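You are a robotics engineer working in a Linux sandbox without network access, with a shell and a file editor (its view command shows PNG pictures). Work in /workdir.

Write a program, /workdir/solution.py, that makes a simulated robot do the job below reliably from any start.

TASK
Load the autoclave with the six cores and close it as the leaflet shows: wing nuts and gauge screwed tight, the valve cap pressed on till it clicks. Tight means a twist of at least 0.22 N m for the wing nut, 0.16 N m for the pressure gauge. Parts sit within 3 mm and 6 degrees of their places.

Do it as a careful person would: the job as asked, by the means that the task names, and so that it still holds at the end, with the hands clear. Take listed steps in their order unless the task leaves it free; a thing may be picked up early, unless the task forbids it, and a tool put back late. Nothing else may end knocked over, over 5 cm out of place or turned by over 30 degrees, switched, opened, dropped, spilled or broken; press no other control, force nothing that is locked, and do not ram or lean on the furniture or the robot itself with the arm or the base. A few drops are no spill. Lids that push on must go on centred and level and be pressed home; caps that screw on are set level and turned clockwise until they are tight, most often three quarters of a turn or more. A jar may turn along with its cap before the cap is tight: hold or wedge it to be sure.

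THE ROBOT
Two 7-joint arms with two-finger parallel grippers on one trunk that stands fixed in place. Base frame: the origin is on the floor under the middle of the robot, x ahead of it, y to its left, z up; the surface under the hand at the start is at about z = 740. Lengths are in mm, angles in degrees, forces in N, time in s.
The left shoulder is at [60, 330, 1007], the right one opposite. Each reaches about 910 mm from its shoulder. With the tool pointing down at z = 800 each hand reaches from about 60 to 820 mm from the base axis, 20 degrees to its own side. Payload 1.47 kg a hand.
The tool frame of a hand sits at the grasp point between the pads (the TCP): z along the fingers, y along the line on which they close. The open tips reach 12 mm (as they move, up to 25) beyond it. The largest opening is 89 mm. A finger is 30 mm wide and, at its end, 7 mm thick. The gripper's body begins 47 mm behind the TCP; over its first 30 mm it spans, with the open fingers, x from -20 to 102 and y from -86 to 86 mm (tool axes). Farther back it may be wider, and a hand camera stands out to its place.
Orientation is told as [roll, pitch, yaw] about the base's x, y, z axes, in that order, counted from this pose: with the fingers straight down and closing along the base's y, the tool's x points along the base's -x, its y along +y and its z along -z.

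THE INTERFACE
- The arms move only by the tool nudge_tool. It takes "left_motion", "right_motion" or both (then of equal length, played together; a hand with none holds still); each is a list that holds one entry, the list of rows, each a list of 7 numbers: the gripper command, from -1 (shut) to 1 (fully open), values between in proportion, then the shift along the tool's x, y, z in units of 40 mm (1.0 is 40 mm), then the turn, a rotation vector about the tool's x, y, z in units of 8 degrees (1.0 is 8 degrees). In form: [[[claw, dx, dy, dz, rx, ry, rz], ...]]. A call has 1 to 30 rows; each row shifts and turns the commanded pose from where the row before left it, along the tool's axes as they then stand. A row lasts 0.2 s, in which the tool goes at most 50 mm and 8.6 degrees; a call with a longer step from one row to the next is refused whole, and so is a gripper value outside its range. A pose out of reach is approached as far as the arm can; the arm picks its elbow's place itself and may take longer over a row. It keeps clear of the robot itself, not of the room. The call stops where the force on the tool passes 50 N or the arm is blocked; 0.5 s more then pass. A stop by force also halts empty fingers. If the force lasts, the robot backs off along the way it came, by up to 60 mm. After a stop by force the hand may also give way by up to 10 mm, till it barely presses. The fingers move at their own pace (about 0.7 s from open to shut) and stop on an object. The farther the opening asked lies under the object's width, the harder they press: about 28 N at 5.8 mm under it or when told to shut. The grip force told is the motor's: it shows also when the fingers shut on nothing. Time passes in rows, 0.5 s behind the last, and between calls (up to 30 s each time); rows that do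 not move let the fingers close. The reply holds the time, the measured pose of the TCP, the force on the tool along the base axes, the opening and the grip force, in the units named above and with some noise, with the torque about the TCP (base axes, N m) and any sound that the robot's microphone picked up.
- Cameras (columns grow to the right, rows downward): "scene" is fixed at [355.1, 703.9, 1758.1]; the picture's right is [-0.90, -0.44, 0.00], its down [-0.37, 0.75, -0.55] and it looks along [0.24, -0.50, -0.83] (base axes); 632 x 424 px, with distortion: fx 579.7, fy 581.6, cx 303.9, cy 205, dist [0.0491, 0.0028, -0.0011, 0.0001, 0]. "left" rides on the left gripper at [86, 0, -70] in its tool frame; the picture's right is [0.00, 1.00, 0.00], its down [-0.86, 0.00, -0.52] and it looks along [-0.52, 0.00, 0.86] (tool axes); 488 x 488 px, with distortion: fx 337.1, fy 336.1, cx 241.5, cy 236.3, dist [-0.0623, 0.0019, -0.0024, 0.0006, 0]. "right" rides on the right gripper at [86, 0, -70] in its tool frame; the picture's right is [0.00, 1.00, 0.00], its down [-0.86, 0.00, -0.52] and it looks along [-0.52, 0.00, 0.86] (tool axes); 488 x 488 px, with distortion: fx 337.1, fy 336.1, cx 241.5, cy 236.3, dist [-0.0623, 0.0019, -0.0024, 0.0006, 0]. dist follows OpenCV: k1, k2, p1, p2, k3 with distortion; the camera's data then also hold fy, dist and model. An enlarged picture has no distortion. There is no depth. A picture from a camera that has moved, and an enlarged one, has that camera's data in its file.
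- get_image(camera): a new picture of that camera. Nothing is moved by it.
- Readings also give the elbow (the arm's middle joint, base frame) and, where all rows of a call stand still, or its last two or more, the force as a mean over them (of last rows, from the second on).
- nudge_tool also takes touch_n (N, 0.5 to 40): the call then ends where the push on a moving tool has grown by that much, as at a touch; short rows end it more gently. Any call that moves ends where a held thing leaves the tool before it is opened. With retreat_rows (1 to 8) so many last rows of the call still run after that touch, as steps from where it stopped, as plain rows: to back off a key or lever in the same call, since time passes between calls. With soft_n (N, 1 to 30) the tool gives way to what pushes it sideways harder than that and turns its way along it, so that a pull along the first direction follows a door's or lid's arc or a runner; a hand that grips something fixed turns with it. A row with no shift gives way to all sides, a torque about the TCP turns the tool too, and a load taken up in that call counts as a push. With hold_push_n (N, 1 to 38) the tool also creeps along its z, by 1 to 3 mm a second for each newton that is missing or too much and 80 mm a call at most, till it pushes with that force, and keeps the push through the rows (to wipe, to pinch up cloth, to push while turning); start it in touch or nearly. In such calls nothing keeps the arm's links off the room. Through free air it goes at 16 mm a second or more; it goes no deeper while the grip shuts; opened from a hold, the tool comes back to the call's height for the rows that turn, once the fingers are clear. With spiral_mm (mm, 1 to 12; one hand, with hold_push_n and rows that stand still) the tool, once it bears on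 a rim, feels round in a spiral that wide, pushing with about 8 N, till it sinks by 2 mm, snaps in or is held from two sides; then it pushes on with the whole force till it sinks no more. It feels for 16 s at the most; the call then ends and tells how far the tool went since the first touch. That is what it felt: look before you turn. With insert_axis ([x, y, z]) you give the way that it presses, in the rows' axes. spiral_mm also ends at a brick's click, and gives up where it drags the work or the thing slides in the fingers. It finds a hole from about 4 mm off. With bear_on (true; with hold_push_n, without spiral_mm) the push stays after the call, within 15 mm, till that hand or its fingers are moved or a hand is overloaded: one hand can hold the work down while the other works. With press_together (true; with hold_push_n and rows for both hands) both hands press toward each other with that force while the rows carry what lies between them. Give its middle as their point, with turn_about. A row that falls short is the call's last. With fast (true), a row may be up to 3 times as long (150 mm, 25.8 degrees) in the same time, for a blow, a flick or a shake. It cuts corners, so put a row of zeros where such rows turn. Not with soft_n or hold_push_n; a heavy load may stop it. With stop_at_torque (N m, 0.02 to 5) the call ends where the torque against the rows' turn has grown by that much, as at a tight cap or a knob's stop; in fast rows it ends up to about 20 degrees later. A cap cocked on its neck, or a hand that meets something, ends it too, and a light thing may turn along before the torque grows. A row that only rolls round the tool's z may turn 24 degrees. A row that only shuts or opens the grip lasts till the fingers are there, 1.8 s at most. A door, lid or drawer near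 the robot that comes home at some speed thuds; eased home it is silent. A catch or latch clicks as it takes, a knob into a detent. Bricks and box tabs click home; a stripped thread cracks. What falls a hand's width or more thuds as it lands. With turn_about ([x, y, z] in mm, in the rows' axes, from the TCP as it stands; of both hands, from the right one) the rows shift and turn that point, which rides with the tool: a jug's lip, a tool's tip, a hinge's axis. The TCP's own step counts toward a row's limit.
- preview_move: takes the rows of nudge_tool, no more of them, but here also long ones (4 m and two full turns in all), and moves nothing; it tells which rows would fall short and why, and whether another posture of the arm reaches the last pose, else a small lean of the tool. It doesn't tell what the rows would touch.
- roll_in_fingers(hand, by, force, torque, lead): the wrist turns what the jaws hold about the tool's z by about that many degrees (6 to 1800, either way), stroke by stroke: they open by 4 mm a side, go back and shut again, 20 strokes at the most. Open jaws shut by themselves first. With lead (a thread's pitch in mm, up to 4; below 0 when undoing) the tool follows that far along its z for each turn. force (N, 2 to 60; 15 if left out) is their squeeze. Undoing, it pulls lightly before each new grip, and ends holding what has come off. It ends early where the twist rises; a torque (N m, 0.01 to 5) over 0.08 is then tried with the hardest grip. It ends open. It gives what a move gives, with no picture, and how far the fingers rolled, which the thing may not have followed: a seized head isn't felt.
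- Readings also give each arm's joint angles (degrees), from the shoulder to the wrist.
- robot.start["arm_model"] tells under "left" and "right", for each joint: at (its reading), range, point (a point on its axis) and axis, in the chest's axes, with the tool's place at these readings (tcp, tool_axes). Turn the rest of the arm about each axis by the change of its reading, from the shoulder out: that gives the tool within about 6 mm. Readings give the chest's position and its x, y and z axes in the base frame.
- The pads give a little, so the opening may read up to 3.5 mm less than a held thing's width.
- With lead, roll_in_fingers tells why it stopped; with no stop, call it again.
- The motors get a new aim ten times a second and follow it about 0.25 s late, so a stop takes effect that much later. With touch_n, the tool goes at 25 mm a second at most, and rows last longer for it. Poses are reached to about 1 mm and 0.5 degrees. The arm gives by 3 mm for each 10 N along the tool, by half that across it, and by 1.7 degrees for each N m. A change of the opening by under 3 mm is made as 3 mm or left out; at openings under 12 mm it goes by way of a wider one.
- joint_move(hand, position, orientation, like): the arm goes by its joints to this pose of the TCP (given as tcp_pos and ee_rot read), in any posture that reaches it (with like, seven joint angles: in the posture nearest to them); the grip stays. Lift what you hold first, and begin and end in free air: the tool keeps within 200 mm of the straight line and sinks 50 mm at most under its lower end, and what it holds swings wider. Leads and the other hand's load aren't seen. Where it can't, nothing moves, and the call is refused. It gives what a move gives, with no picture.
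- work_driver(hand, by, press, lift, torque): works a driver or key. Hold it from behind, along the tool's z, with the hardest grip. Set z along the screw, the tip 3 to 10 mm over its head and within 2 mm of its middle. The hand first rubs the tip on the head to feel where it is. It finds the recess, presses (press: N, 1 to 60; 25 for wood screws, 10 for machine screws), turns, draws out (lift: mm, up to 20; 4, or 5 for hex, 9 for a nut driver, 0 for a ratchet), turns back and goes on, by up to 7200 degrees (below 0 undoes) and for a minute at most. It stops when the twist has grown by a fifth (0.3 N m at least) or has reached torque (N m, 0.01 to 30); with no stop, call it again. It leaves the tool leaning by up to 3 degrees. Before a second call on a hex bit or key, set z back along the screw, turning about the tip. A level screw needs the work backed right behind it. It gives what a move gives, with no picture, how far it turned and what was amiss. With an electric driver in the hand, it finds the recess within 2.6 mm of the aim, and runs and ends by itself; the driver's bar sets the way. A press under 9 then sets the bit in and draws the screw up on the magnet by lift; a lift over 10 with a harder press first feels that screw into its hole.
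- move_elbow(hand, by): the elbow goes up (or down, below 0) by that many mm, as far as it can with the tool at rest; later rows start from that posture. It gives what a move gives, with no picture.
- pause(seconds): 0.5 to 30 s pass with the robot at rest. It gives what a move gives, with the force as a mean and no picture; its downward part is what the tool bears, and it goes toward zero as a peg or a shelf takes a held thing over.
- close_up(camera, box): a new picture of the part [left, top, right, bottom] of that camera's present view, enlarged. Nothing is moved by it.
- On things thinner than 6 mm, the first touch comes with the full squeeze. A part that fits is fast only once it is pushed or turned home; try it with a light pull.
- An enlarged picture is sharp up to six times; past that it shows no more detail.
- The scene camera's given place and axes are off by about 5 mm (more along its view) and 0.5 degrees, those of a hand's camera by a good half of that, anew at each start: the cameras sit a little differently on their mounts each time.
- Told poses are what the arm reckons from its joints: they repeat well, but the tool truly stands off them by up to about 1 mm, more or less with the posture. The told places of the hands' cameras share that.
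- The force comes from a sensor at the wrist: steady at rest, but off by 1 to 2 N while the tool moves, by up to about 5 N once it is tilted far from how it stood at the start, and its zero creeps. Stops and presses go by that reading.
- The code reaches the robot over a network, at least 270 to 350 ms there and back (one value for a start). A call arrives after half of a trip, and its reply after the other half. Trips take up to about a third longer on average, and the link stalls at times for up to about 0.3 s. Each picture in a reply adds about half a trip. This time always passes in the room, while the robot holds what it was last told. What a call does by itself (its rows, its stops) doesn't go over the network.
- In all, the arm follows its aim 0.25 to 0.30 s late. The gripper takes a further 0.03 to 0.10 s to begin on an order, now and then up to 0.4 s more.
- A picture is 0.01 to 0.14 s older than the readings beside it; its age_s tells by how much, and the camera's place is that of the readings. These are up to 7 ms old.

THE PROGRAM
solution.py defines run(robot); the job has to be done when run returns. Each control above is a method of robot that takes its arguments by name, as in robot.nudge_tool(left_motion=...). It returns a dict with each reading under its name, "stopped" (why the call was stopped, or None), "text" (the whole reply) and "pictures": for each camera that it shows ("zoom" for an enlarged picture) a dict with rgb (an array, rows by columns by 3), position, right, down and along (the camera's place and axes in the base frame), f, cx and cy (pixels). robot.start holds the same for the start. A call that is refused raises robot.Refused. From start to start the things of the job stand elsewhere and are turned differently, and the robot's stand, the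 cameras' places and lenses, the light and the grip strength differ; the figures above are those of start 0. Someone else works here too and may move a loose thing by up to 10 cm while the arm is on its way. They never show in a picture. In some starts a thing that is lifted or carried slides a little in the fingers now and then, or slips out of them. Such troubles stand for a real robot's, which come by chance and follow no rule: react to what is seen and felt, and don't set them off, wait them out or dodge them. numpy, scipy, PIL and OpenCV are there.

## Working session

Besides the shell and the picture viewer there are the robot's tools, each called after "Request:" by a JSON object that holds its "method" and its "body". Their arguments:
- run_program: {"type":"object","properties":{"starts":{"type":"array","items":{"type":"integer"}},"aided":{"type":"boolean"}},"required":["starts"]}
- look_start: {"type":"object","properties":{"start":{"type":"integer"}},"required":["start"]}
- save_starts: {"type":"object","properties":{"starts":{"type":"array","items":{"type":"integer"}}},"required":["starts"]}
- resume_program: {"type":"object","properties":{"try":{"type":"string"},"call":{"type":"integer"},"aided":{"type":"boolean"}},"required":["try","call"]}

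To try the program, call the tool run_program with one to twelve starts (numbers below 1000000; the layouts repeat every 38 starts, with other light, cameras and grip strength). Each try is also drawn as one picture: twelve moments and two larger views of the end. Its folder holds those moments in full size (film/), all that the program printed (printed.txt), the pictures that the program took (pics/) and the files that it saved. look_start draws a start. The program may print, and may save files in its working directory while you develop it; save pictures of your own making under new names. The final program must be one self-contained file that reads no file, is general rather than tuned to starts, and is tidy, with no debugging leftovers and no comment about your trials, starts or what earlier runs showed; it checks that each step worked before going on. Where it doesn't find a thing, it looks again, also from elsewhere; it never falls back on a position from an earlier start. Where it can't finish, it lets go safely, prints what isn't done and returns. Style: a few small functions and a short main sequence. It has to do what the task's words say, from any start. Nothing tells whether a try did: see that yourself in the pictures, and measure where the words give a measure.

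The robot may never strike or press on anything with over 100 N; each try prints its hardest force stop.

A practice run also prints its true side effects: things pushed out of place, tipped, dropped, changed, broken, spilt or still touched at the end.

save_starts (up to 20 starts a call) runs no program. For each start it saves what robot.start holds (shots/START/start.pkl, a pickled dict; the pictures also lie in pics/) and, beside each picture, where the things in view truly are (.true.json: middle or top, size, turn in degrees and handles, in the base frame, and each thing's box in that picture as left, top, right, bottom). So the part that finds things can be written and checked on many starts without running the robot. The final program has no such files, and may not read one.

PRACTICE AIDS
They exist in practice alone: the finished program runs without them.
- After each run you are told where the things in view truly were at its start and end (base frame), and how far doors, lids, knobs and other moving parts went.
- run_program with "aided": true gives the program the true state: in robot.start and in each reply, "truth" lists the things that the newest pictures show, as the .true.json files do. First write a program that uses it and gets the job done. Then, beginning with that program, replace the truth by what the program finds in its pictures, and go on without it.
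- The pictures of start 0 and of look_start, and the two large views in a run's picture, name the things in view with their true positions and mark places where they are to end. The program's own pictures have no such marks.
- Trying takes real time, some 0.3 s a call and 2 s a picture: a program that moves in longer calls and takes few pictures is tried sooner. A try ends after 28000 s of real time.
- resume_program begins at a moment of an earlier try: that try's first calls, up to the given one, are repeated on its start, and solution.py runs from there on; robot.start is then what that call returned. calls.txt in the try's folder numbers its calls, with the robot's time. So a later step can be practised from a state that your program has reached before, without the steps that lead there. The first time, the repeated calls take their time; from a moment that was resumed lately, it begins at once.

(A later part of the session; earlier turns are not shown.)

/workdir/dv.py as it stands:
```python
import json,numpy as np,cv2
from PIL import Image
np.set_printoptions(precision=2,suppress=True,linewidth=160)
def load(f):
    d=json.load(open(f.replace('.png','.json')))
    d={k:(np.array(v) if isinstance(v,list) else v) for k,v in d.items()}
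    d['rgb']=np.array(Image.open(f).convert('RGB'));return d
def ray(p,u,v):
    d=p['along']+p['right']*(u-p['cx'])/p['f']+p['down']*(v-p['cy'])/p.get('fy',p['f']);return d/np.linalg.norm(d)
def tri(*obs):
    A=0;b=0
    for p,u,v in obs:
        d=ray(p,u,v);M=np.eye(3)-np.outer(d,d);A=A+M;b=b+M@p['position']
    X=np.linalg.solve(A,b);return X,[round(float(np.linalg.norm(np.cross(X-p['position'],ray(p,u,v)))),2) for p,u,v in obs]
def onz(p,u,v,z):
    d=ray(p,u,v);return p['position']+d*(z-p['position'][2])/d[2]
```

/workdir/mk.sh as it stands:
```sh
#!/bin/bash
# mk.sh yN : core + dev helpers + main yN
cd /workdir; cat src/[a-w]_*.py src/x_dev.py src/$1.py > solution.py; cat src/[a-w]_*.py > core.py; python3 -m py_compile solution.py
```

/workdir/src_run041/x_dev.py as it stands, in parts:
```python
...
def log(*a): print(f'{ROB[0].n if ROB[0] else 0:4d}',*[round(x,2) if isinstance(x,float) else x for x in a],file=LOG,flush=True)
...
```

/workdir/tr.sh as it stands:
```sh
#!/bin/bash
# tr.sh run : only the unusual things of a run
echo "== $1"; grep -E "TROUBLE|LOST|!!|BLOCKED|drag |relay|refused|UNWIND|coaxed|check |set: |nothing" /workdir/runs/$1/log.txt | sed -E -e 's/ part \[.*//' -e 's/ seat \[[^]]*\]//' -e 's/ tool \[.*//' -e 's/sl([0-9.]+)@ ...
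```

Request:
{"method": "resume_program", "body": {"try": "041_start40", "call": 1121}}

```text
start 40: the program ran to its end; ended at 2262 s after 3 calls; force stops 0; side effects: clave nut1 is still touched; picture: runs/044_start40/film.png
truly, at the start (base frame, mm): lower carrier middle [596.0, 152.0, 779.0], turned -146.0 degrees; core shelf middle [356.0, 168.0, 754.0], turned 64.0 degrees; concrete core middle [462.0, 391.0, 752.0], turned 59.0 degrees; concrete core middle [473.0, 214.0, 752.0], turned 146.0 degrees; concrete core middle [383.0, -19.0, 752.0], turned 167.0 degrees; concrete core middle [378.0, 406.0, 752.0], turned 138.0 degrees; concrete core middle [444.0, 499.0, 752.0], turned 161.0 degrees; concrete core middle [387.0, 340.0, 752.0], turned 52.0 degrees; red seal middle [588.0, 337.0, 744.0], turned 45.0 degrees; autoclave lid middle [720.0, -217.0, 760.0], turned -86.0 degrees; thick washer middle [349.0, -211.0, 757.0], turned -88.0 degrees; thick washer middle [351.0, -261.0, 757.0], turned -88.0 degrees; thick washer middle [352.0, -311.0, 757.0], turned -88.0 degrees; thick washer middle [354.0, -361.0, 757.0], turned -88.0 degrees; wing nut middle [464.0, -118.0, 748.0], turned 138.0 degrees; wing nut middle [560.0, -250.0, 748.0], turned -58.0 degrees
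truly, at the end (base frame, mm): wing nut middle [322.0, -476.0, 996.0], turned -120.0 degrees; pressure gauge middle [549.0, -355.0, 759.0], turned 97.0 degrees; parts board middle [380.0, -285.0, 749.0], turned -88.0 degrees; wooden holder middle [582.0, -356.0, 749.0], turned -70.0 degrees
```

```bash
cd /workdir; cut -c1-170 runs/044_start40/log.txt
```

```text
   0 AT [ 30.3  -1.5 -47.8 138.6 -85.8 -39.6  51.8] [547.1 -257.7 1010.2 sl121.7@32 hx32.4]
   1 refused [330.0 -480.0 1020.0 sl180.0@0 hx-30.0] [ 30.3  -1.5 -47.8 138.6 -85.8 -39.6  51.8] it found no way there; nothing moved
   2 STAGE [ 16.2 -11.6 -37.2 137.8 -63.6  -3.8  39.6] [588.8 -442.6 1043.7 sl125.9@-11 hx10.0] None False
   3 PARKED [-28.1 -33.3  -0.8 138.3  -0.3  75.2   1.4] [329.9 -479.8 1019.9 sl179.8@123 hx-30.1]
```

```bash
cd /workdir; ./mk.sh y9; (for k in carrier low shelf seal lid; do echo "== $k"; python3 t6.py $k 12 5; done > v/cov1.txt 2>&1 &) ; for k in nut gauge cap rolled; do echo "== $k"; timeout 140 python3 t6.py $k 14 5; done > v/cov2.txt 2>&1; cat v/cov1.txt v/cov2.txt | cut -c1-150 | grep -E "==|\||FAIL|RAKE|LOOP" | head -70
```

```text
== carrier
== low
[647. -41.] [866. 381.] 807 l g0 c0.4 t25/25 r-3 d11 | l g1 c4.0 t10/10 r12 d6 4s
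== shelf
== seal
[647. -41.] [866. 381.] 807 RAKE -0.45 l [-30.         -51.96152423   0.        ] [869 381 776 sl155@-0 hx-0] | RAKE -0.94 l [-6.00000000e+01  7.34788
== lid
[647. -41.] [847.   0.] 854 RAKE 1.61 l [-10.41889066  59.08846518   0.        ] [841 12 806 sl120@-60 hx-60] | l g0 c0.9 t30/30 r-3 2s
== nut
[647.  59.] [ 740. -213.] 690 r g0 c1.9 t20/43 r-1 UP27 | l g0 c-0.0 t0/0 r-3 1s
== gauge
[597. 109.] [ 764. -273.] 706 r g2 c0.9 t20/20 r-1 | r g0 c1.4 t35/55 r-3 4s
== cap
== rolled
[597. 109.] [553. -34.] 575 r g3 c2.0 t10/63 r-3 UP27 | l g0 c-0.0 t0/0 r-3 1s
[497. -91.] [ 386. -249.] 336 r g1 c2.0 t1/160 r299 LIE | r g2 c2.3 t10/63 r-3 UP27 | r g0 c-0.0 t0/0 r-3 1s
[497. 109.] [ 309. -118.] 327 l g2 c3.1 t10/63 r-3 UP27 | l g0 c-0.0 t0/0 r-3 1s
[547. -91.] [ 433. -511.] 415 r g2 c3.9 t10/63 r-3 UP27 | r g0 c-0.0 t0/0 r-3 1s
[547. -91.] [ 477. -461.] 437 r g3 c2.2 t10/63 r-3 UP27 | r g0 c-0.0 t0/0 r-3 1s
[547. -41.] [ 474. -407.] 421 r g3 c4.0 t10/63 r-3 UP27 | r g0 c-0.0 t0/0 r-3 1s
[547.   9.] [ 338. -433.] 297 r g1 c3.1 t1/160 r299 LIE | l g2 c2.3 t10/63 r-3 UP27 | l g0 c-0.0 t0/0 r-3 2s
[497.   9.] [ 389. -324.] 329 r g2 c2.3 t10/63 r-3 UP27 | r g0 c-0.0 t0/0 r-3 1s
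[647.  59.] [ 740. -213.] 690 r g1 c0.2 t19/0 r-3 LIE | r g2 c2.1 t10/63 r-3 UP27 | l g0 c0.0 t0/0 r-3 2s
[547. -91.] [ 687. -218.] 637 r g3 c3.8 t10/63 r-3 UP27 | r g0 c-0.0 t0/0 r-3 1s
[497.  59.] [ 350. -257.] 299 r g3 c3.9 t10/63 r-3 UP27 | l g0 c-0.0 t0/0 r-3 1s
[647.   9.] [ 619. -261.] 563 r g3 c2.1 t10/63 r-3 UP27 | r g0 c-0.0 t0/0 r-3 1s
[597. 109.] [ 466. -270.] 410 r g3 c3.9 t10/63 r-3 UP27 | l g0 c-0.0 t0/0 r-3 1s
[497. -41.] [651. -31.] 662 r g1 c0.6 t9/10 r-0 LIE | l g2 c2.1 t10/63 r-3 UP27 | l g0 c-0.0 t0/0 r-3 1s
```

Request:
{"method": "run_program", "body": {"starts": [19,1,11,18]}}

```text
start 19: the program ran to its end; ended at 3450 s after 1713 calls; force stops 0; side effects: none; picture: runs/045_start19/film.png
truly, at the start (base frame, mm): lower carrier middle [521.0, 232.0, 779.0], turned -91.0 degrees; core shelf middle [524.0, 425.0, 754.0], turned -180.0 degrees; concrete core middle [621.0, 208.0, 752.0], turned 20.0 degrees; concrete core middle [670.0, 271.0, 752.0], turned 147.0 degrees; concrete core middle [511.0, -74.0, 752.0], turned -101.0 degrees; concrete core middle [647.0, 335.0, 752.0], turned -92.0 degrees; concrete core middle [457.0, 117.0, 752.0], turned -38.0 degrees; concrete core middle [575.0, 84.0, 752.0], turned -102.0 degrees; red seal middle [746.0, 406.0, 744.0], turned -174.0 degrees; autoclave lid middle [678.0, -235.0, 760.0], turned 65.0 degrees; thick washer middle [495.0, -215.0, 757.0], turned -90.0 degrees; thick washer middle [495.0, -265.0, 757.0], turned -90.0 degrees; thick washer middle [495.0, -315.0, 757.0], turned -90.0 degrees; thick washer middle [495.0, -365.0, 757.0], turned -90.0 degrees; wing nut middle [552.0, -328.0, 756.0], turned 93.0 degrees; wing nut middle [430.0,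 -302.0, 748.0], turned 160.0 degrees
truly, at the end (base frame, mm): lower carrier middle [647.0, -40.0, 799.0], turned 30.0 degrees; core shelf middle [648.0, -40.0, 808.0], turned 150.0 degrees; concrete core middle [634.0, -65.0, 776.0], turned -128.0 degrees; concrete core middle [634.0, -64.0, 810.0], turned -176.0 degrees; concrete core middle [676.0, -40.0, 810.0], turned -53.0 degrees; concrete core middle [635.0, -17.0, 810.0], turned -175.0 degrees; concrete core middle [675.0, -40.0, 776.0], turned -62.0 degrees; concrete core middle [633.0, -16.0, 776.0], turned 58.0 degrees; red seal middle [648.0, -40.0, 844.0], turned 146.0 degrees; autoclave lid middle [648.0, -41.0, 868.0], turned -90.0 degrees; thick washer middle [601.0, 6.0, 856.0], turned 155.0 degrees; thick washer middle [694.0, 7.0, 856.0], turned -124.0 degrees; thick washer middle [695.0, -87.0, 856.0], turned 169.0 degrees; thick washer middle [602.0, -87.0, 856.0], turned -73.0 degrees; wing nut middle [695.0, 7.0, 869.0], turned -154.0 degrees; wing nut middle [695.0, -87.0, 869.0], turned 50.0 degrees
The autoclave is loaded and closed.

start 1: the program ran to its end; ended at 3472 s after 1679 calls; force stops 0; side effects: none; picture: runs/045_start1/film.png
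truly, at the start (base frame, mm): lower carrier middle [513.0, -72.0, 779.0], turned -64.0 degrees; core shelf middle [790.0, 388.0, 754.0], turned 73.0 degrees; concrete core middle [724.0, 297.0, 752.0], turned 102.0 degrees; concrete core middle [475.0, 164.0, 752.0], turned -15.0 degrees; concrete core middle [591.0, 285.0, 752.0], turned 55.0 degrees; concrete core middle [582.0, 144.0, 752.0], turned 179.0 degrees; concrete core middle [772.0, -18.0, 752.0], turned -72.0 degrees; concrete core middle [667.0, 85.0, 752.0], turned -161.0 degrees; red seal middle [747.0, 186.0, 744.0], turned 82.0 degrees; autoclave lid middle [810.0, -171.0, 760.0], turned -160.0 degrees; thick washer middle [467.0, -190.0, 757.0], turned -82.0 degrees; thick washer middle [474.0, -239.0, 757.0], turned -82.0 degrees; thick washer middle [481.0, -289.0, 757.0], turned -82.0 degrees; thick washer middle [488.0, -338.0, 757.0], turned -82.0 degrees; wing nut middle [501.0, 108.0, 748.0], turned 121.0 degrees; wing nut middle [595.0, -240.0, 748.0], turned -99.0 degrees
truly, at the end (base frame, mm): lower carrier middle [650.0, -39.0, 799.0], turned 29.0 degrees; core shelf middle [650.0, -39.0, 808.0], turned 148.0 degrees; concrete core middle [677.0, -39.0, 810.0], turned 76.0 degrees; concrete core middle [678.0, -40.0, 776.0], turned -37.0 degrees; concrete core middle [637.0, -14.0, 810.0], turned -35.0 degrees; concrete core middle [635.0, -62.0, 776.0], turned 32.0 degrees; concrete core middle [635.0, -15.0, 776.0], turned -10.0 degrees; red seal middle [647.0, -41.0, 844.0], turned 58.0 degrees; autoclave lid middle [647.0, -40.0, 868.0], turned -90.0 degrees; thick washer middle [694.0, -87.0, 856.0], turned 69.0 degrees; thick washer middle [602.0, -88.0, 856.0], turned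 -33.0 degrees; thick washer middle [694.0, 7.0, 856.0], turned 151.0 degrees; wing nut middle [601.0, 7.0, 870.0], turned 87.0 degrees; wing nut middle [601.0, -87.0, 870.0], turned 30.0 degrees; wing nut middle [695.0, -87.0, 870.0], turned -172.0 degrees; wing nut middle [695.0, 7.0, 870.0], turned 19.0 degrees
Not done: gauge; valve cap (no loose gauge is to be seen).

start 11: the program ran to its end; ended at 3569 s after 1646 calls; force stops 0; side effects: none; picture: runs/045_start11/film.png
truly, at the start (base frame, mm): lower carrier middle [773.0, 127.0, 779.0], turned 45.0 degrees; core shelf middle [571.0, 102.0, 754.0], turned 72.0 degrees; concrete core middle [508.0, 9.0, 752.0], turned -20.0 degrees; concrete core middle [453.0, 188.0, 752.0], turned -66.0 degrees; concrete core middle [446.0, 22.0, 752.0], turned -115.0 degrees; concrete core middle [669.0, 117.0, 752.0], turned 1.0 degrees; concrete core middle [638.0, 256.0, 752.0], turned -144.0 degrees; concrete core middle [553.0, 285.0, 752.0], turned 139.0 degrees; red seal middle [767.0, 320.0, 744.0], turned -81.0 degrees; autoclave lid middle [836.0, -158.0, 760.0], turned -4.0 degrees; thick washer middle [500.0, -264.0, 757.0], turned -81.0 degrees; thick washer middle [508.0, -314.0, 757.0], turned -81.0 degrees; thick washer middle [516.0, -363.0, 757.0], turned -81.0 degrees; thick washer middle [524.0, -412.0, 757.0], turned -81.0 degrees; wing nut middle [715.0, -350.0, 748.0], turned 170.0 degrees; wing nut middle [425.0, -233.0, 748.0], turned 70.0 degrees
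truly, at the end (base frame, mm): lower carrier middle [649.0, -42.0, 799.0], turned 30.0 degrees; core shelf middle [649.0, -42.0, 808.0], turned 151.0 degrees; concrete core middle [635.0, -67.0, 776.0], turned -167.0 degrees; concrete core middle [678.0, -41.0, 776.0], turned -104.0 degrees; concrete core middle [677.0, -41.0, 810.0], turned -152.0 degrees; concrete core middle [635.0, -17.0, 776.0], turned 80.0 degrees; concrete core middle [635.0, -18.0, 810.0], turned 138.0 degrees; concrete core middle [636.0, -67.0, 810.0], turned -82.0 degrees; red seal middle [647.0, -40.0, 844.0], turned -106.0 degrees; autoclave lid middle [648.0, -40.0, 868.0], turned -90.0 degrees; thick washer middle [601.0, 6.0, 856.0], turned 13.0 degrees; thick washer middle [602.0, -87.0, 856.0], turned -124.0 degrees; thick washer middle [695.0, -86.0, 856.0], turned -122.0 degrees; thick washer middle [694.0, 7.0, 856.0], turned -157.0 degrees; wing nut middle [601.0, 7.0, 869.0], turned -100.0 degrees; wing nut middle [695.0, -87.0, 869.0], turned -73.0 degrees
The autoclave is loaded and closed.

start 18: the program ran to its end; ended at 3337 s after 1572 calls; force stops 0; side effects: none; picture: runs/045_start18/film.png
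truly, at the start (base frame, mm): lower carrier middle [744.0, 271.0, 779.0], turned 16.0 degrees; core shelf middle [578.0, 346.0, 754.0], turned -128.0 degrees; concrete core middle [471.0, 136.0, 752.0], turned -179.0 degrees; concrete core middle [504.0, 236.0, 752.0], turned 90.0 degrees; concrete core middle [667.0, 522.0, 752.0], turned 25.0 degrees; concrete core middle [533.0, 469.0, 752.0], turned -147.0 degrees; concrete core middle [741.0, 538.0, 752.0], turned 153.0 degrees; concrete core middle [459.0, 470.0, 752.0], turned -105.0 degrees; red seal middle [750.0, 425.0, 744.0], turned -91.0 degrees; autoclave lid middle [753.0, -138.0, 760.0], turned 83.0 degrees; thick washer middle [536.0, -31.0, 757.0], turned -82.0 degrees; thick washer middle [543.0, -80.0, 757.0], turned -82.0 degrees; thick washer middle [550.0, -130.0, 757.0], turned -82.0 degrees; thick washer middle [557.0, -179.0, 757.0], turned -82.0 degrees; wing nut middle [451.0, -54.0, 748.0], turned 76.0 degrees; wing nut middle [791.0, -314.0, 748.0], turned -35.0 degrees
truly, at the end (base frame, mm): lower carrier middle [650.0, 111.0, 799.0], turned 29.0 degrees; core shelf middle [650.0, 110.0, 808.0], turned -92.0 degrees; concrete core middle [637.0, 136.0, 776.0], turned 85.0 degrees; concrete core middle [637.0, 135.0, 810.0], turned 98.0 degrees; concrete core middle [635.0, 87.0, 776.0], turned -132.0 degrees; concrete core middle [678.0, 109.0, 810.0], turned -140.0 degrees; concrete core middle [636.0, 86.0, 810.0], turned 4.0 degrees; concrete core middle [677.0, 110.0, 776.0], turned 149.0 degrees; red seal middle [647.0, 110.0, 844.0], turned -63.0 degrees; autoclave lid middle [648.0, 110.0, 868.0], turned -90.0 degrees; thick washer middle [695.0, 64.0, 856.0], turned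 56.0 degrees; thick washer middle [694.0, 157.0, 856.0], turned -170.0 degrees; thick washer middle [601.0, 156.0, 856.0], turned -173.0 degrees; thick washer middle [602.0, 63.0, 856.0], turned 154.0 degrees; wing nut middle [695.0, 157.0, 869.0], turned 173.0 degrees; wing nut middle [601.0, 157.0, 869.0], turned 41.0 degrees
The autoclave is loaded and closed.
```

```bash
cd /workdir; for s in 1 19 11 18; do ./tr.sh 045_start$s 120 | grep -v UNWIND; done | head -120
```

```text
== 045_start1
165 plan core left cost -0.0 of 98 relay 480.0 -95.0 sl0
285 TROUBLE the jaws have missed the shelf
  tries: 2.3 1.8 0.8
424 drag core 5.29 left [769.2 -5.1 788.4 sl120.0] [30. 51.96 0. ]
431 TROUBLE the core lies where no hand can take it
442 check core [-14.2 -23.3 -51.9 sl0.0] 0.51
448 drag core 2.96 left [787.7 18.7 796.5 sl155.0] [30. 51.96 0. ]
453 TROUBLE the core lies where no hand can take it
464 check core [-14.3 -23.4 -52.0 sl0.1] 0.51
  tries: 17.5 17.9 6.2
  tries: 17.0 18.1 16.4 17.5 16.4 16.5 17.4 17.4 4.8
  tries: 18.1 17.4 18.2 7.0
773 check washer [-46.7 -46.4 14.5 sl0.2] 0.63
1062 plan wing nut right cost 3.62 of 57 relay 525.0 -455.0 sl0
  tries: -0.6 0.5
1328 drag gauge 3.33 right [911.2 -261.8 786.6 sl120.0] [-30. 51.96 0. ]
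1334 TROUBLE the gauge lies where no hand can take it
1345 check gauge [-2.7 0.1 49.9 sl0.2] 0.19
1351 drag gauge 1.96 right [889.3 -212.9 789.4 sl135.0] [-56.38 20.52 0. ]
1356 TROUBLE the gauge lies where no hand can take it
1367 check gauge [1.4 1.1 50.6 sl0.3] 0.22
  tries: 4.2 -0.8
1398 !! heard: thud
1406 check gauge [-2.7 -0.7 50.4 sl0.1] 0.18
1409 inspect gauge [647.83 -40.6 919.76] nothing
1412 inspect gauge [ 923.01 -257.2 751. ] nothing
1415 inspect gauge [771.96 -19.75 775.5 ] nothing
1420 inspect gauge [699.96 30.25 775.5 ] nothing
1472 inspect gauge [ 449.06 -141.08 775.5 ] nothing
1476 inspect gauge [ 489.06 -189.08 775.5 ] nothing
1481 inspect gauge [432.4 126.89 775.5 ] nothing
1486 inspect gauge [ 511.06 -357.08 775.5 ] nothing
1502 inspect gauge [819.24 -73.08 740. ] nothing
1508 inspect gauge [ 715.28 -161.9 775.5 ] nothing
1545 inspect gauge [570.9 337.95 775.5 ] nothing
1548 inspect gauge [438.29 301.75 775.5 ] nothing
1557 inspect gauge [ 449.02 -140.34 775.5 ] nothing
1561 inspect gauge [ 498.02 -383.34 775.5 ] nothing
1566 inspect gauge [436.29 31.75 775.5 ] nothing
1584 inspect gauge [880.81 -77.3 740. ] nothing
1587 inspect gauge [ 470.5 -287.5 740. ] nothing
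1593 inspect gauge [ 711.25 -158.96 775.5 ] nothing
1630 inspect gauge [624.21 307.5 775.5 ] nothing
1646 inspect gauge [407.93 408.29 775.5 ] nothing
1649 inspect gauge [624.21 79.5 775.5 ] nothing
1652 inspect gauge [626.21 165.5 775.5 ] nothing
1655 inspect gauge [473.93 180.29 775.5 ] nothing
1658 inspect gauge [718.26 18.3 740. ] nothing
1663 inspect gauge [ 694.11 -129.34 740. ] nothing
1666 inspect gauge [916.47 -79.99 740. ] nothing
1673 inspect gauge [ 714.99 -161.62 775.5 ] nothing
1677 inspect gauge [ 801.56 -548.12 740. ] nothing
1677 LOST no loose gauge is to be seen
== 045_start19
  tries: 16.9 16.8 3.5
  tries: 17.8 18.3 17.5 17.1 17.0 4.8
687 plan wing nut right cost 0.14 of 6 relay 480.0 100.0 sl90
713 plan wing nut right cost 1.92 of 44 relay 480.0 100.0 sl0
  tries: -0.3 5.6 6.0 -0.0
786 check wing nut [46.5 46.8 26.5 sl0.2] 0.65
835 plan wing nut right cost 0.66 of 35 relay 480.0 100.0 sl90
863 plan wing nut right cost 1.94 of 36 relay 480.0 100.0 sl0
  tries: 0.2 5.1 5.6 0.2
986 plan wing nut right cost 0.94 of 105 relay 525.0 -470.0 sl0
  tries: 0.3 0.1
  tries: 3.6 3.5 -0.9
1413 !! heard: thud
1421 check gauge [-2.5 -1.6 47.8 sl0.1] 0.19
1424 inspect gauge [647.67 -39.75 919.84] nothing
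1429 inspect gauge [721.31 13.69 775.5 ] nothing
1434 inspect gauge [ 593.31 -110.31 775.5 ] nothing
1439 inspect gauge [576.28 15.7 775.5 ] nothing
1444 inspect gauge [ 736.41 -103.86 740. ] nothing
  tries: 3.6 2.9 -1.4
1535 TROUBLE the gauge has moved
1582 drag valve cap 2.89 right [754.0 -110.9 794.4 sl155.0] [ 30. -51.96 0. ]
1587 TROUBLE the valve cap lies where no hand can take it
1598 check valve cap [-1.5 -32.8 24.2 sl0.1] 0.09
1628 TROUBLE the valve cap is not in the hand as it should be
1639 check valve cap [-1.6 -32.8 24.3 sl0.1] 0.08
  tries: 13.1 12.4 10.3 12.7 0.1
1704 !! heard: snap
== 045_start11
  tries: 76.3 80.7 0.4
  tries: 2.8 2.4 0.2
595 check washer [-46.7 -46.6 14.9 sl0.1] 0.64
  tries: 17.2 17.4 7.2
658 drag wing nut 0.09 right [827.4 -430.3 784.6 sl155.0] [30. 51.96 0. ]
663 TROUBLE the wing nut lies where no hand can take it
675 check wing nut [51.3 46.0 25.7 sl0.1] 0.2
681 drag wing nut 0.42 right [833.3 -420.3 784.0 sl155.0] [ 10.42 -59.09 0. ]
687 TROUBLE the wing nut lies where no hand can take it
699 check wing nut [49.7 45.2 19.5 sl0.3] 0.19
708 plan wing nut right cost 0.57 of 2 relay 495.0 115.0 sl90
734 plan wing nut right cost 2.28 of 52 relay 480.0 100.0 sl0
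753 TROUBLE the wing nut has left the hand
766 check wing nut [50.1 46.3 20.5 sl0.1] 0.2
776 drag wing nut -1.39 left [545.0 71.2 783.3 sl180.0] [-30. 51.96 0. ]
782 TROUBLE the wing nut lies where no hand can take it
793 check wing nut [48.1 44.3 20.2 sl0.3] 0.22
802 plan wing nut right cost 0.52 of 4 relay 495.0 115.0 sl90
832 plan wing nut right cost 2.56 of 44 relay 480.0 10.0 sl0
  tries: 0.1 0.4
1025 BLOCKED [-25.6 36. 0.5 96.7 31.5 69.1 43.9] right [574.5 -454.0 803.5 sl145.6] clock: 2118.8 stopped in row 1 (righ
1026 TROUBLE the hand's move was cut short
1037 check wing nut [-45.2 -44.0 22.5 sl0.0] 0.22
1043 drag wing nut 1.31 right [568.9 -441.6 782.7 sl180.0] [ 10.42 -59.09 0. ]
1048 TROUBLE the wing nut lies where no hand can take it
1059 check wing nut [-49.6 -49.3 25.8 sl0.0] 0.23
1077 BLOCKED [-19.2 23.5 24.9 106.4 -12.5 52.6 24.1] right [609.2 -302.2 862.2 sl179.7] clock: 2232.0 stopped in row 11 
1078 TROUBLE the hand's move was cut short
1089 check wing nut [-43.0 -48.5 20.3 sl0.2] 0.21
1095 plan wing nut right cost 0.18 of 60 relay 510.0 -170.0 sl0
  tries: 0.4 0.6
  tries: 5.9 7.1 0.6
1485 plan gauge right cost 0.49 of 40 relay 480.0 -95.0 sl90
  tries: -0.1 2.5 -0.7
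  tries: 13.9 13.3 0.1
1640 !! heard: snap
```

View /workdir/runs/045_start1/film.png

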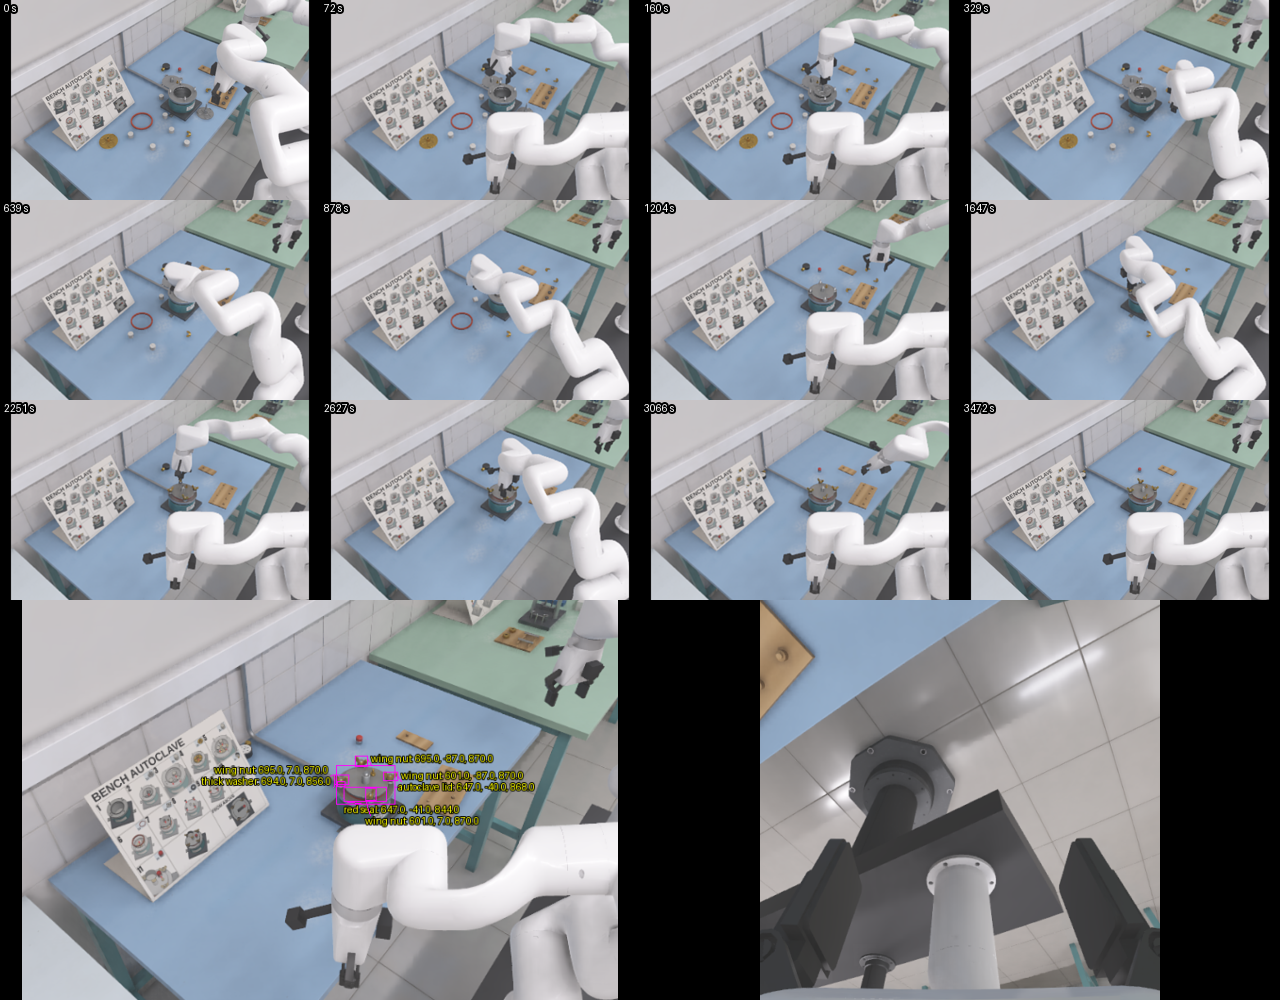

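```bash
cd /workdir; for r in runs/039* runs/040* runs/041* runs/045*; do n=$(grep -n -m1 "plan gauge" $r/log.txt | cut -d: -f1); [ -z "$n" ] && continue; echo "== $r"; tail -n +$n $r/log.txt | awk '/stroke/{exit} /plan gauge|in hand|set:|thud|check gauge|miss/' | sed -E -e 's/ tool \[[^]]*\]//' -e 's/ goal \[([0-9.-]+ [0-9.-]+ [0-9.]+).*\] (left|right) .* F (\[[^]]*\]) T (\[[^]]*\]).*/ goal \1 F\3 T\4/' -e 's/in hand .* -> /in hand /' -e 's/ seat .*\] / /' | grep -v "miss" | cut -c1-170; done
```

```text
== runs/039_start3
 926 plan gauge right cost 0.48 of 100 relay [525.0 190.0 751.0 sl90.0@123 hx-146.7] in part [3.5 12.6 41.1 sl90.0@-90 hx-180.0]
 938   in hand [-33.8 23.8 14.9 sl92.1@-31 hx-121.3] 0.92
 941   in hand [-33.7 23.4 15.0 sl92.3@-31 hx-121.4] 0.92
 944   set: rise -0.9 gap 3.7 part [524.7 190.5 754.8 sl90.2@164 hx-106.4] goal 525.0 190.0 751.0 F[-0.3  2.1  1.5] T[-0.29 -0.07  0.  ]
 956 plan gauge right cost 1.45 of 285 direct in part [0.0 -17.7 48.0 sl125.0@90 hx-90.0]
 968    !! heard: thud
 968 BLOCKED [ 32.   46.2  35.6  74.7 -50.2  69.1  98.6] right [503.6 174.3 878.0 sl158.4@-20 hx-20.6] err [0. 0. 0.] w 0.0 F [-0.4  2.7  1.5] T [-0.34  0.03 -0.13] clock
 980   check gauge [0.4 -3.0 47.4 sl0.0@-68 hx33.7] 0.24
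1074 plan gauge left cost 0.02 of 110 direct in part [0.0 0.0 58.1 sl180.0@0 hx-90.0]
1088   check gauge [-1.2 0.6 49.0 sl0.2@-111 hx160.2] 0.32
1094 plan gauge left cost 0.22 of 140 direct in part [1.2 0.4 61.8 sl180.0@-30 hx-90.0]
1108   check gauge [-1.3 0.5 49.4 sl0.1@74 hx160.8] 0.34
1114 plan gauge left cost 0.4 of 104 direct in part [-0.0 -0.0 58.1 sl180.0@96 hx-90.0]
1128   check gauge [-1.2 -0.1 46.7 sl0.3@44 hx135.6] 0.3
1134 plan gauge left cost 0.47 of 105 direct in part [0.0 -4.1 57.3 sl160.0@90 hx-90.0]
== runs/040_start7
1347 plan gauge right cost 1.73 of 99 direct in part [0.0 20.1 48.0 sl125.0@-90 hx-90.0]
1360   in hand [-27.9 2.1 41.3 sl124.8@-3 hx-92.3] 0.86
1364   in hand [-27.5 4.7 41.3 sl124.9@-7 hx-94.7] 0.88
1367   set: rise -3.0 gap 3.9 part [548.3 -40.2 888.3 sl0.4@-129 hx-129.2] goal 548.1 -40.5 884.4 F[0.4 0.4 0.1] T[0.03 0.08 0.  ]
1370   in hand [-27.6 4.1 41.2 sl124.8@-6 hx-94.4] 0.89
1373   set: rise -3.0 gap -0.0 part [550.0 -39.6 884.7 sl0.0@119 hx-129.0] goal 548.3 -40.5 884.6 F[0.6 0.6 0.4] T[ 0.07  0.03 -0.02]
1386   check gauge [-0.5 -0.4 43.9 sl0.1@9 hx50.7] 0.89
== runs/041_start12
1402 plan gauge right cost 1.05 of 178 direct in part [-1.3 12.8 50.1 sl132.3@-73 hx-107.2]
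1415   in hand [-26.0 13.2 42.7 sl131.9@-23 hx-100.3] 0.9
1419   set: rise -3.0 gap 4.3 part [549.6 10.5 888.4 sl0.4@141 hx-142.8] goal 548.6 10.1 884.1 F[1.5 3.9 3.5] T[-0.59 -0.17  0.41]
1422   in hand [-25.7 13.9 42.6 sl131.7@-24 hx-101.2] 0.88
1425   set: rise -3.0 gap 0.1 part [549.7 9.5 883.9 sl0.4@-172 hx-142.7] goal 548.4 10.0 883.8 F[2.2 3.9 4. ] T[-0.67 -0.16  0.38]
1439   check gauge [1.0 -0.1 44.6 sl0.3@97 hx21.3] 0.8
== runs/041_start40
1474 plan gauge right cost 1.39 of 176 direct in part [0.0 17.0 48.0 sl125.0@-90 hx-90.0]
1486   in hand [-29.8 -0.1 41.2 sl125.1@-0 hx-89.6] 0.91
1490   set: rise -3.0 gap -1.3 part [497.8 9.9 883.3 sl0.5@-126 hx28.0] goal 497.9 9.5 884.7 F[-0.6  3.4  1.7] T[-0.19 -0.02 -0.1 ]
1502   check gauge [-1.1 0.8 43.9 sl0.7@-58 hx28.4] 0.91
== runs/041_start9
1294 plan gauge left cost 1.45 of 246 direct in part [0.6 -16.8 47.9 sl123.1@102 hx-113.8]
1308   in hand [26.8 -13.1 42.1 sl124.6@160 hx-103.4] 0.75
1312   set: rise -3.0 gap 4.3 part [500.4 9.7 888.6 sl0.3@-105 hx-171.2] goal 499.1 9.2 884.3 F[ 1.1 -0.8  0.9] T[ 0.12  0.26 -0.1 ]
1315   in hand [27.0 -12.6 41.9 sl124.3@160 hx-102.7] 0.8
1318   set: rise -3.0 gap 2.0 part [499.3 8.3 886.6 sl0.5@25 hx-171.3] goal 499.1 9.2 884.5 F[-0.9 -1.3 -1. ] T[ 0.04  0.35 -0.15]
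1331   check gauge [-1.4 0.2 43.2 sl0.3@-30 hx-2.2] 0.73
== runs/045_start1
1373 plan gauge right cost 2.05 of 17 direct in part [2.5 -19.0 49.8 sl124.9@120 hx-120.4]
1385   in hand [16.2 -25.8 44.3 sl126.3@136 hx-114.0] 0.9
1388   set: rise -3.0 gap 4.2 part [648.4 -41.0 888.2 sl0.1@103 hx-135.7] goal 647.9 -40.9 884.0 F[ 3.2  1.1 -0.3] T[-0.18  0.18 -0.14]
1391   in hand [16.7 -25.7 44.0 sl125.7@136 hx-117.4] 0.88
1394   set: rise -3.0 gap -0.8 part [648.4 -41.4 883.6 sl0.3@92 hx-135.8] goal 647.8 -40.6 884.3 F[ 3.2  0.4 -0.2] T[-0.27  0.23 -0.17]
1398    !! heard: thud
1406   check gauge [-2.7 -0.7 50.4 sl0.1@-68 hx8.9] 0.18
== runs/045_start11
1485 plan gauge right cost 0.49 of 40 relay [480.0 -95.0 751.0 sl90.0@169 hx-100.8] in part [1.9 12.7 40.3 sl90.0@-90 hx-180.0]
1496   in hand [-37.7 14.3 12.4 sl89.5@-18 hx-108.4] 0.93
1500   set: rise -1.7 gap -0.1 part [478.8 -95.8 751.1 sl90.3@169 hx-101.0] goal 480.0 -95.0 751.0 F[-0.9  0.7  2.5] T[-0.18 -0.11 -0.02]
1511 plan gauge left cost 1.53 of 300 direct in part [0.6 17.5 47.8 sl123.1@-102 hx-66.2]
1525   in hand [-28.3 -14.0 41.3 sl123.4@22 hx-74.8] 0.86
1529   set: rise -3.0 gap 2.5 part [647.6 -40.7 886.7 sl0.4@-81 hx-3.0] goal 647.7 -40.8 884.3 F[-0.2 -0.2  0.3] T[ 0.11  0.05 -0.08]
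1532   in hand [-29.5 -11.5 41.7 sl124.1@18 hx-77.9] 0.86
1536   set: rise -3.0 gap -0.7 part [647.0 -40.5 883.7 sl0.3@24 hx-3.2] goal 647.7 -40.7 884.4 F[-2.5  0.3 -0.2] T[ 0.01 -0.05 -0.12]
1549   check gauge [-0.6 0.2 43.4 sl0.1@92 hx179.4] 0.87
== runs/045_start18
1405 plan gauge right cost 1.46 of 175 direct in part [0.0 17.2 48.0 sl125.0@-90 hx-90.0]
1416   in hand [-28.4 1.1 41.7 sl125.2@-1 hx-90.4] 0.93
1419   set: rise -3.0 gap -0.7 part [648.8 110.5 883.7 sl0.6@-163 hx-164.0] goal 648.3 110.8 884.4 F[ 3.2  2.1 -1.2] T[0.23 0.4  0.48]
1433   check gauge [-0.3 -0.1 43.4 sl0.2@-14 hx15.9] 0.86
== runs/045_start19
1378 plan gauge right cost 1.74 of 7 direct in part [-1.2 -18.1 47.6 sl117.6@68 hx-50.0]
1391   in hand [23.8 27.1 35.8 sl115.3@-139 hx-58.2] 0.63
1395   set: rise -3.0 gap 3.6 part [648.2 -39.4 887.9 sl0.1@69 hx49.0] goal 647.7 -39.9 884.3 F[-0.3 -0.3 -0.7] T[ 0.13  0.04 -0.03]
1398   in hand [22.7 27.2 36.5 sl116.4@-138 hx-59.2] 0.69
1402   set: rise -3.0 gap 3.5 part [649.2 -39.8 888.0 sl0.1@112 hx48.5] goal 647.8 -39.9 884.4 F[-0.2 -0.3 -0.6] T[0.16 0.09 0.01]
1405   in hand [22.3 26.6 38.3 sl118.0@-139 hx-59.9] 0.75
1409   set: rise -3.0 gap -0.9 part [646.9 -39.9 883.4 sl0.2@140 hx48.7] goal 647.7 -39.8 884.3 F[2.1 1.  1.6] T[ 0.09  0.13 -0.05]
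1413    !! heard: thud
1421   check gauge [-2.5 -1.6 47.8 sl0.1@104 hx11.8] 0.19
1484 plan gauge left cost 1.7 of 157 direct in part [0.0 21.1 48.0 sl125.0@-90 hx-90.0]
1487 plan gauge left cost 1.69 of 147 direct in part [0.0 20.7 48.0 sl125.0@-90 hx-90.0]
1499   in hand [-27.9 0.5 40.8 sl126.5@1 hx-88.7] 0.61
1503   in hand [-29.2 -1.6 39.7 sl124.9@5 hx-86.7] 0.8
1506   set: rise -3.0 gap 3.6 part [647.2 -38.6 887.5 sl0.1@-88 hx-24.5] goal 647.4 -38.9 883.9 F[-0.4 -0.8  0.3] T[ 0.06 -0.03  0.01]
1509   in hand [-29.2 2.8 39.7 sl124.7@-2 hx-91.5] 0.84
1513   set: rise -3.0 gap 2.9 part [648.4 -39.9 886.8 sl0.2@123 hx-24.2] goal 647.5 -39.0 883.9 F[-0.3 -0.9  0.8] T[ 0.09 -0.02  0.02]
1516   in hand [-29.1 3.2 39.7 sl124.8@-3 hx-91.6] 0.81
1519   set: rise -3.0 gap -1.4 part [646.5 -38.6 882.4 sl0.3@15 hx-24.2] goal 647.4 -38.9 883.8 F[-0.2 -0.8  0. ] T[0.1  0.04 0.04]
1531   check gauge [8.5 -3.3 44.5 sl11.9@160 hx155.9] 0.93
1531 plan gauge right cost 0.04 of 220 direct in part [-0.0 -0.0 58.1 sl180.0@16 hx-90.0]
1546   check gauge [-0.2 -0.5 43.5 sl0.2@34 hx124.3] 0.86
```

```bash
cd /workdir; cat > t11.py <<'EOF'
import re,glob,sys,numpy as np
np.set_printoptions(precision=1,suppress=True)
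for run in sorted(sum((glob.glob('runs/'+p+'*') for p in sys.argv[2:]),[])):
    kind=None;tries=[]
    def flush():
        global tries
        if tries and kind==sys.argv[1] and direct:
            g,d,arm,tilt,rad,held=tries[-1]
            print(run[5:],arm,f'tilt {tilt:.0f} n {len(tries)} gap {g} tool xy',d,'radial/tang',rad,'held',held, 'first',tries[0][0],tries[0][1])
        tries=[]
    for l in open(run+'/log.txt'):
        m=re.search(r'plan (.*) (left|right) cost',l)
        if m: flush();kind=m[1];direct='direct' in l
        m=re.search(r'in hand .* -> \[(\S+) (\S+) (\S+) .* (\S+)$',l)
        if m: held=m.groups()
        m=re.search(r'gap (\S+) part \[(\S+) (\S+) .*goal \[(\S+) (\S+) .*\] (left|right) \[\S+ \S+ \S+ sl(\S+)@\S+ hx(\S+)\]',l)
        if m:
            g,px,py,gx,gy,arm,sl,hx=m.groups();d=np.array([float(px)-float(gx),float(py)-float(gy)]);a=np.radians(float(hx))
            b=np.arctan2(float(gy)-(330 if arm=='left' else -330),float(gx)-60);R=lambda a:np.array([[np.cos(a),np.sin(a)],[-np.sin(a),np.cos(a)]])
            tries.append((float(g),R(a)@d,arm[0],180-float(sl),R(b)@d,' '.join(held)))
    flush()
EOF
python3 t11.py washer 040 041 045
```

```text
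040_start2 l tilt 2 n 3 gap 5.1 tool xy [-0.9 -0.8] radial/tang [-1.2  0.1] held -7.0 0.9 20.3 0.89 first 16.4 [ 0.  -0.2]
040_start2 l tilt 1 n 1 gap 5.8 tool xy [ 0.1 -0.2] radial/tang [0.1 0.2] held -5.1 -0.3 19.7 0.96 first 5.8 [ 0.1 -0.2]
040_start2 l tilt 1 n 1 gap 5.5 tool xy [-0.1  0. ] radial/tang [-0.  -0.1] held -6.6 -0.3 20.1 0.93 first 5.5 [-0.1  0. ]
040_start2 r tilt 0 n 3 gap 8.7 tool xy [-0.4  0.4] radial/tang [-0.5  0.1] held -5.6 -0.1 16.7 0.92 first 17.3 [-0.5 -0.3]
040_start7 l tilt 0 n 1 gap 3.6 tool xy [0.  0.4] radial/tang [0.4 0.1] held 7.2 -0.2 20.7 0.95 first 3.6 [0.  0.4]
040_start7 l tilt 0 n 1 gap 5.2 tool xy [0.1 0.1] radial/tang [ 0.1 -0. ] held -4.9 -0.3 19.9 0.93 first 5.2 [0.1 0.1]
040_start7 l tilt 0 n 1 gap 4.1 tool xy [-0.1  0.1] radial/tang [-0.  -0.1] held 4.8 0.9 20.6 0.93 first 4.1 [-0.1  0.1]
040_start7 r tilt 1 n 1 gap 4.8 tool xy [-0.6  0.2] radial/tang [0.5 0.4] held -0.9 -0.2 20.0 0.92 first 4.8 [-0.6  0.2]
041_start12 l tilt 1 n 3 gap 4.7 tool xy [-0.2 -0.5] radial/tang [-0.4  0.2] held -8.8 -0.4 19.9 0.9 first 16.3 [-0.6  0.2]
041_start12 r tilt 2 n 3 gap 4.9 tool xy [-1.2 -0.2] radial/tang [-0.9  0.8] held 5.3 -0.3 19.9 0.67 first 16.7 [-0.1 -0. ]
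041_start12 r tilt 2 n 1 gap 3.9 tool xy [-0.5 -0.6] radial/tang [-0.1 -0.8] held 4.9 -0.1 20.6 0.94 first 3.9 [-0.5 -0.6]
041_start12 l tilt 2 n 4 gap 5.9 tool xy [-1.1  0.2] radial/tang [0.5 1.1] held -8.7 -0.2 19.9 0.92 first 17.4 [-0.6  0.5]
041_start19 l tilt 10 n 3 gap 3.3 tool xy [-0.4  0.6] radial/tang [-0.5 -0.6] held -5.7 -1.1 21.5 0.87 first 17.2 [-0.6 -0.2]
041_start40 r tilt 1 n 1 gap 4.7 tool xy [-0.4  0.4] radial/tang [0.6 0.1] held -6.3 0.3 19.9 0.88 first 4.7 [-0.4  0.4]
041_start40 r tilt 1 n 1 gap 5.2 tool xy [ 0.  -0.3] radial/tang [0.3 0.1] held -4.8 -0.2 20.3 0.95 first 5.2 [ 0.  -0.3]
041_start40 r tilt 0 n 1 gap 5.8 tool xy [-0.1 -0.2] radial/tang [-0.2 -0.1] held 5.5 -0.2 19.2 0.91 first 5.8 [-0.1 -0.2]
041_start40 r tilt 1 n 1 gap 5.1 tool xy [0.2 0. ] radial/tang [-0.1 -0.2] held 5.8 0.3 20.3 0.96 first 5.1 [0.2 0. ]
041_start9 r tilt 1 n 5 gap 7.0 tool xy [-1.2  0.5] radial/tang [-0.4 -1.3] held -8.0 -0.2 17.5 0.89 first 16.3 [-1.1 -0.6]
041_start9 r tilt 1 n 1 gap 5.0 tool xy [0.  0.1] radial/tang [ 0.1 -0.1] held 5.5 -0.3 19.9 0.91 first 5.0 [0.  0.1]
041_start9 l tilt 0 n 2 gap 7.4 tool xy [-1.   0.4] radial/tang [0.8 0.8] held -4.8 -0.4 17.2 0.96 first 16.7 [-0.2  0.3]
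041_start9 r tilt 2 n 2 gap 8.9 tool xy [-1.2  0.6] radial/tang [1.3 0.4] held 0.4 -0.2 16.0 0.93 first 15.4 [0.2 0.7]
045_start1 r tilt 11 n 3 gap 6.2 tool xy [-1.5  0.5] radial/tang [-1.4  0.8] held -6.0 0.5 20.6 0.55 first 17.5 [ 0.6 -0.1]
045_start1 r tilt 2 n 9 gap 4.8 tool xy [-2.3 -1.1] radial/tang [-2.1  1.3] held 5.1 0.7 19.7 0.5 first 17.0 [-0.1  0.3]
045_start1 l tilt 2 n 4 gap 7.0 tool xy [-1.  -0.2] radial/tang [-0.4  1. ] held -5.4 0.2 18.4 0.89 first 18.1 [0.1 0.3]
045_start1 r tilt 1 n 1 gap 4.5 tool xy [-0.1 -0.2] radial/tang [-0.1  0.3] held 6.1 0.3 20.0 0.93 first 4.5 [-0.1 -0.2]
045_start11 r tilt 10 n 1 gap 7.2 tool xy [0.1 0.1] radial/tang [0.  0.1] held -5.7 0.4 20.1 0.86 first 7.2 [0.1 0.1]
045_start11 r tilt 1 n 1 gap 5.5 tool xy [-0.  -0.1] radial/tang [0.1 0. ] held 5.3 0.1 19.9 0.97 first 5.5 [-0.  -0.1]
045_start11 r tilt 1 n 1 gap 4.9 tool xy [-0.2 -0.3] radial/tang [-0.3 -0.2] held 4.8 0.1 20.6 0.88 first 4.9 [-0.2 -0.3]
045_start11 r tilt 1 n 3 gap 7.2 tool xy [-0.7  0. ] radial/tang [-0.7  0.2] held -5.9 -0.0 17.8 0.91 first 17.2 [0.2 0.3]
045_start18 l tilt 2 n 3 gap 5.6 tool xy [-0.9 -0.4] radial/tang [-1.  -0.3] held -7.0 -0.1 20.1 0.86 first 16.6 [-0.6  0.1]
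045_start18 l tilt 3 n 3 gap 5.7 tool xy [-1.3 -0.6] radial/tang [-1.5 -0. ] held -8.4 -0.5 20.1 0.9 first 16.8 [-0.6 -0. ]
045_start18 r tilt 2 n 3 gap 6.2 tool xy [-1.3 -0.2] radial/tang [0.1 1.3] held 3.5 -0.0 19.7 0.71 first 17.0 [ 0.1 -0.2]
045_start18 l tilt 1 n 1 gap 5.6 tool xy [ 0.1 -0.1] radial/tang [ 0.1 -0.1] held -4.1 -0.1 20.1 0.91 first 5.6 [ 0.1 -0.1]
045_start19 l tilt 11 n 3 gap 3.5 tool xy [-0.2 -0.6] radial/tang [-0.7 -0. ] held 5.0 1.7 22.1 0.73 first 16.9 [0. 0.]
045_start19 l tilt 2 n 6 gap 4.8 tool xy [-1.4 -0.1] radial/tang [-1.2  0.8] held 4.4 1.0 20.1 0.88 first 17.8 [ 0.2 -0.1]
045_start19 r tilt 1 n 1 gap 5.5 tool xy [0.3 0.2] radial/tang [0.1 0.3] held -5.8 0.0 19.5 0.89 first 5.5 [0.3 0.2]
045_start19 r tilt 2 n 1 gap 5.3 tool xy [ 0.1 -0. ] radial/tang [-0.  -0.1] held -0.5 0.1 19.9 0.9 first 5.3 [ 0.1 -0. ]
```

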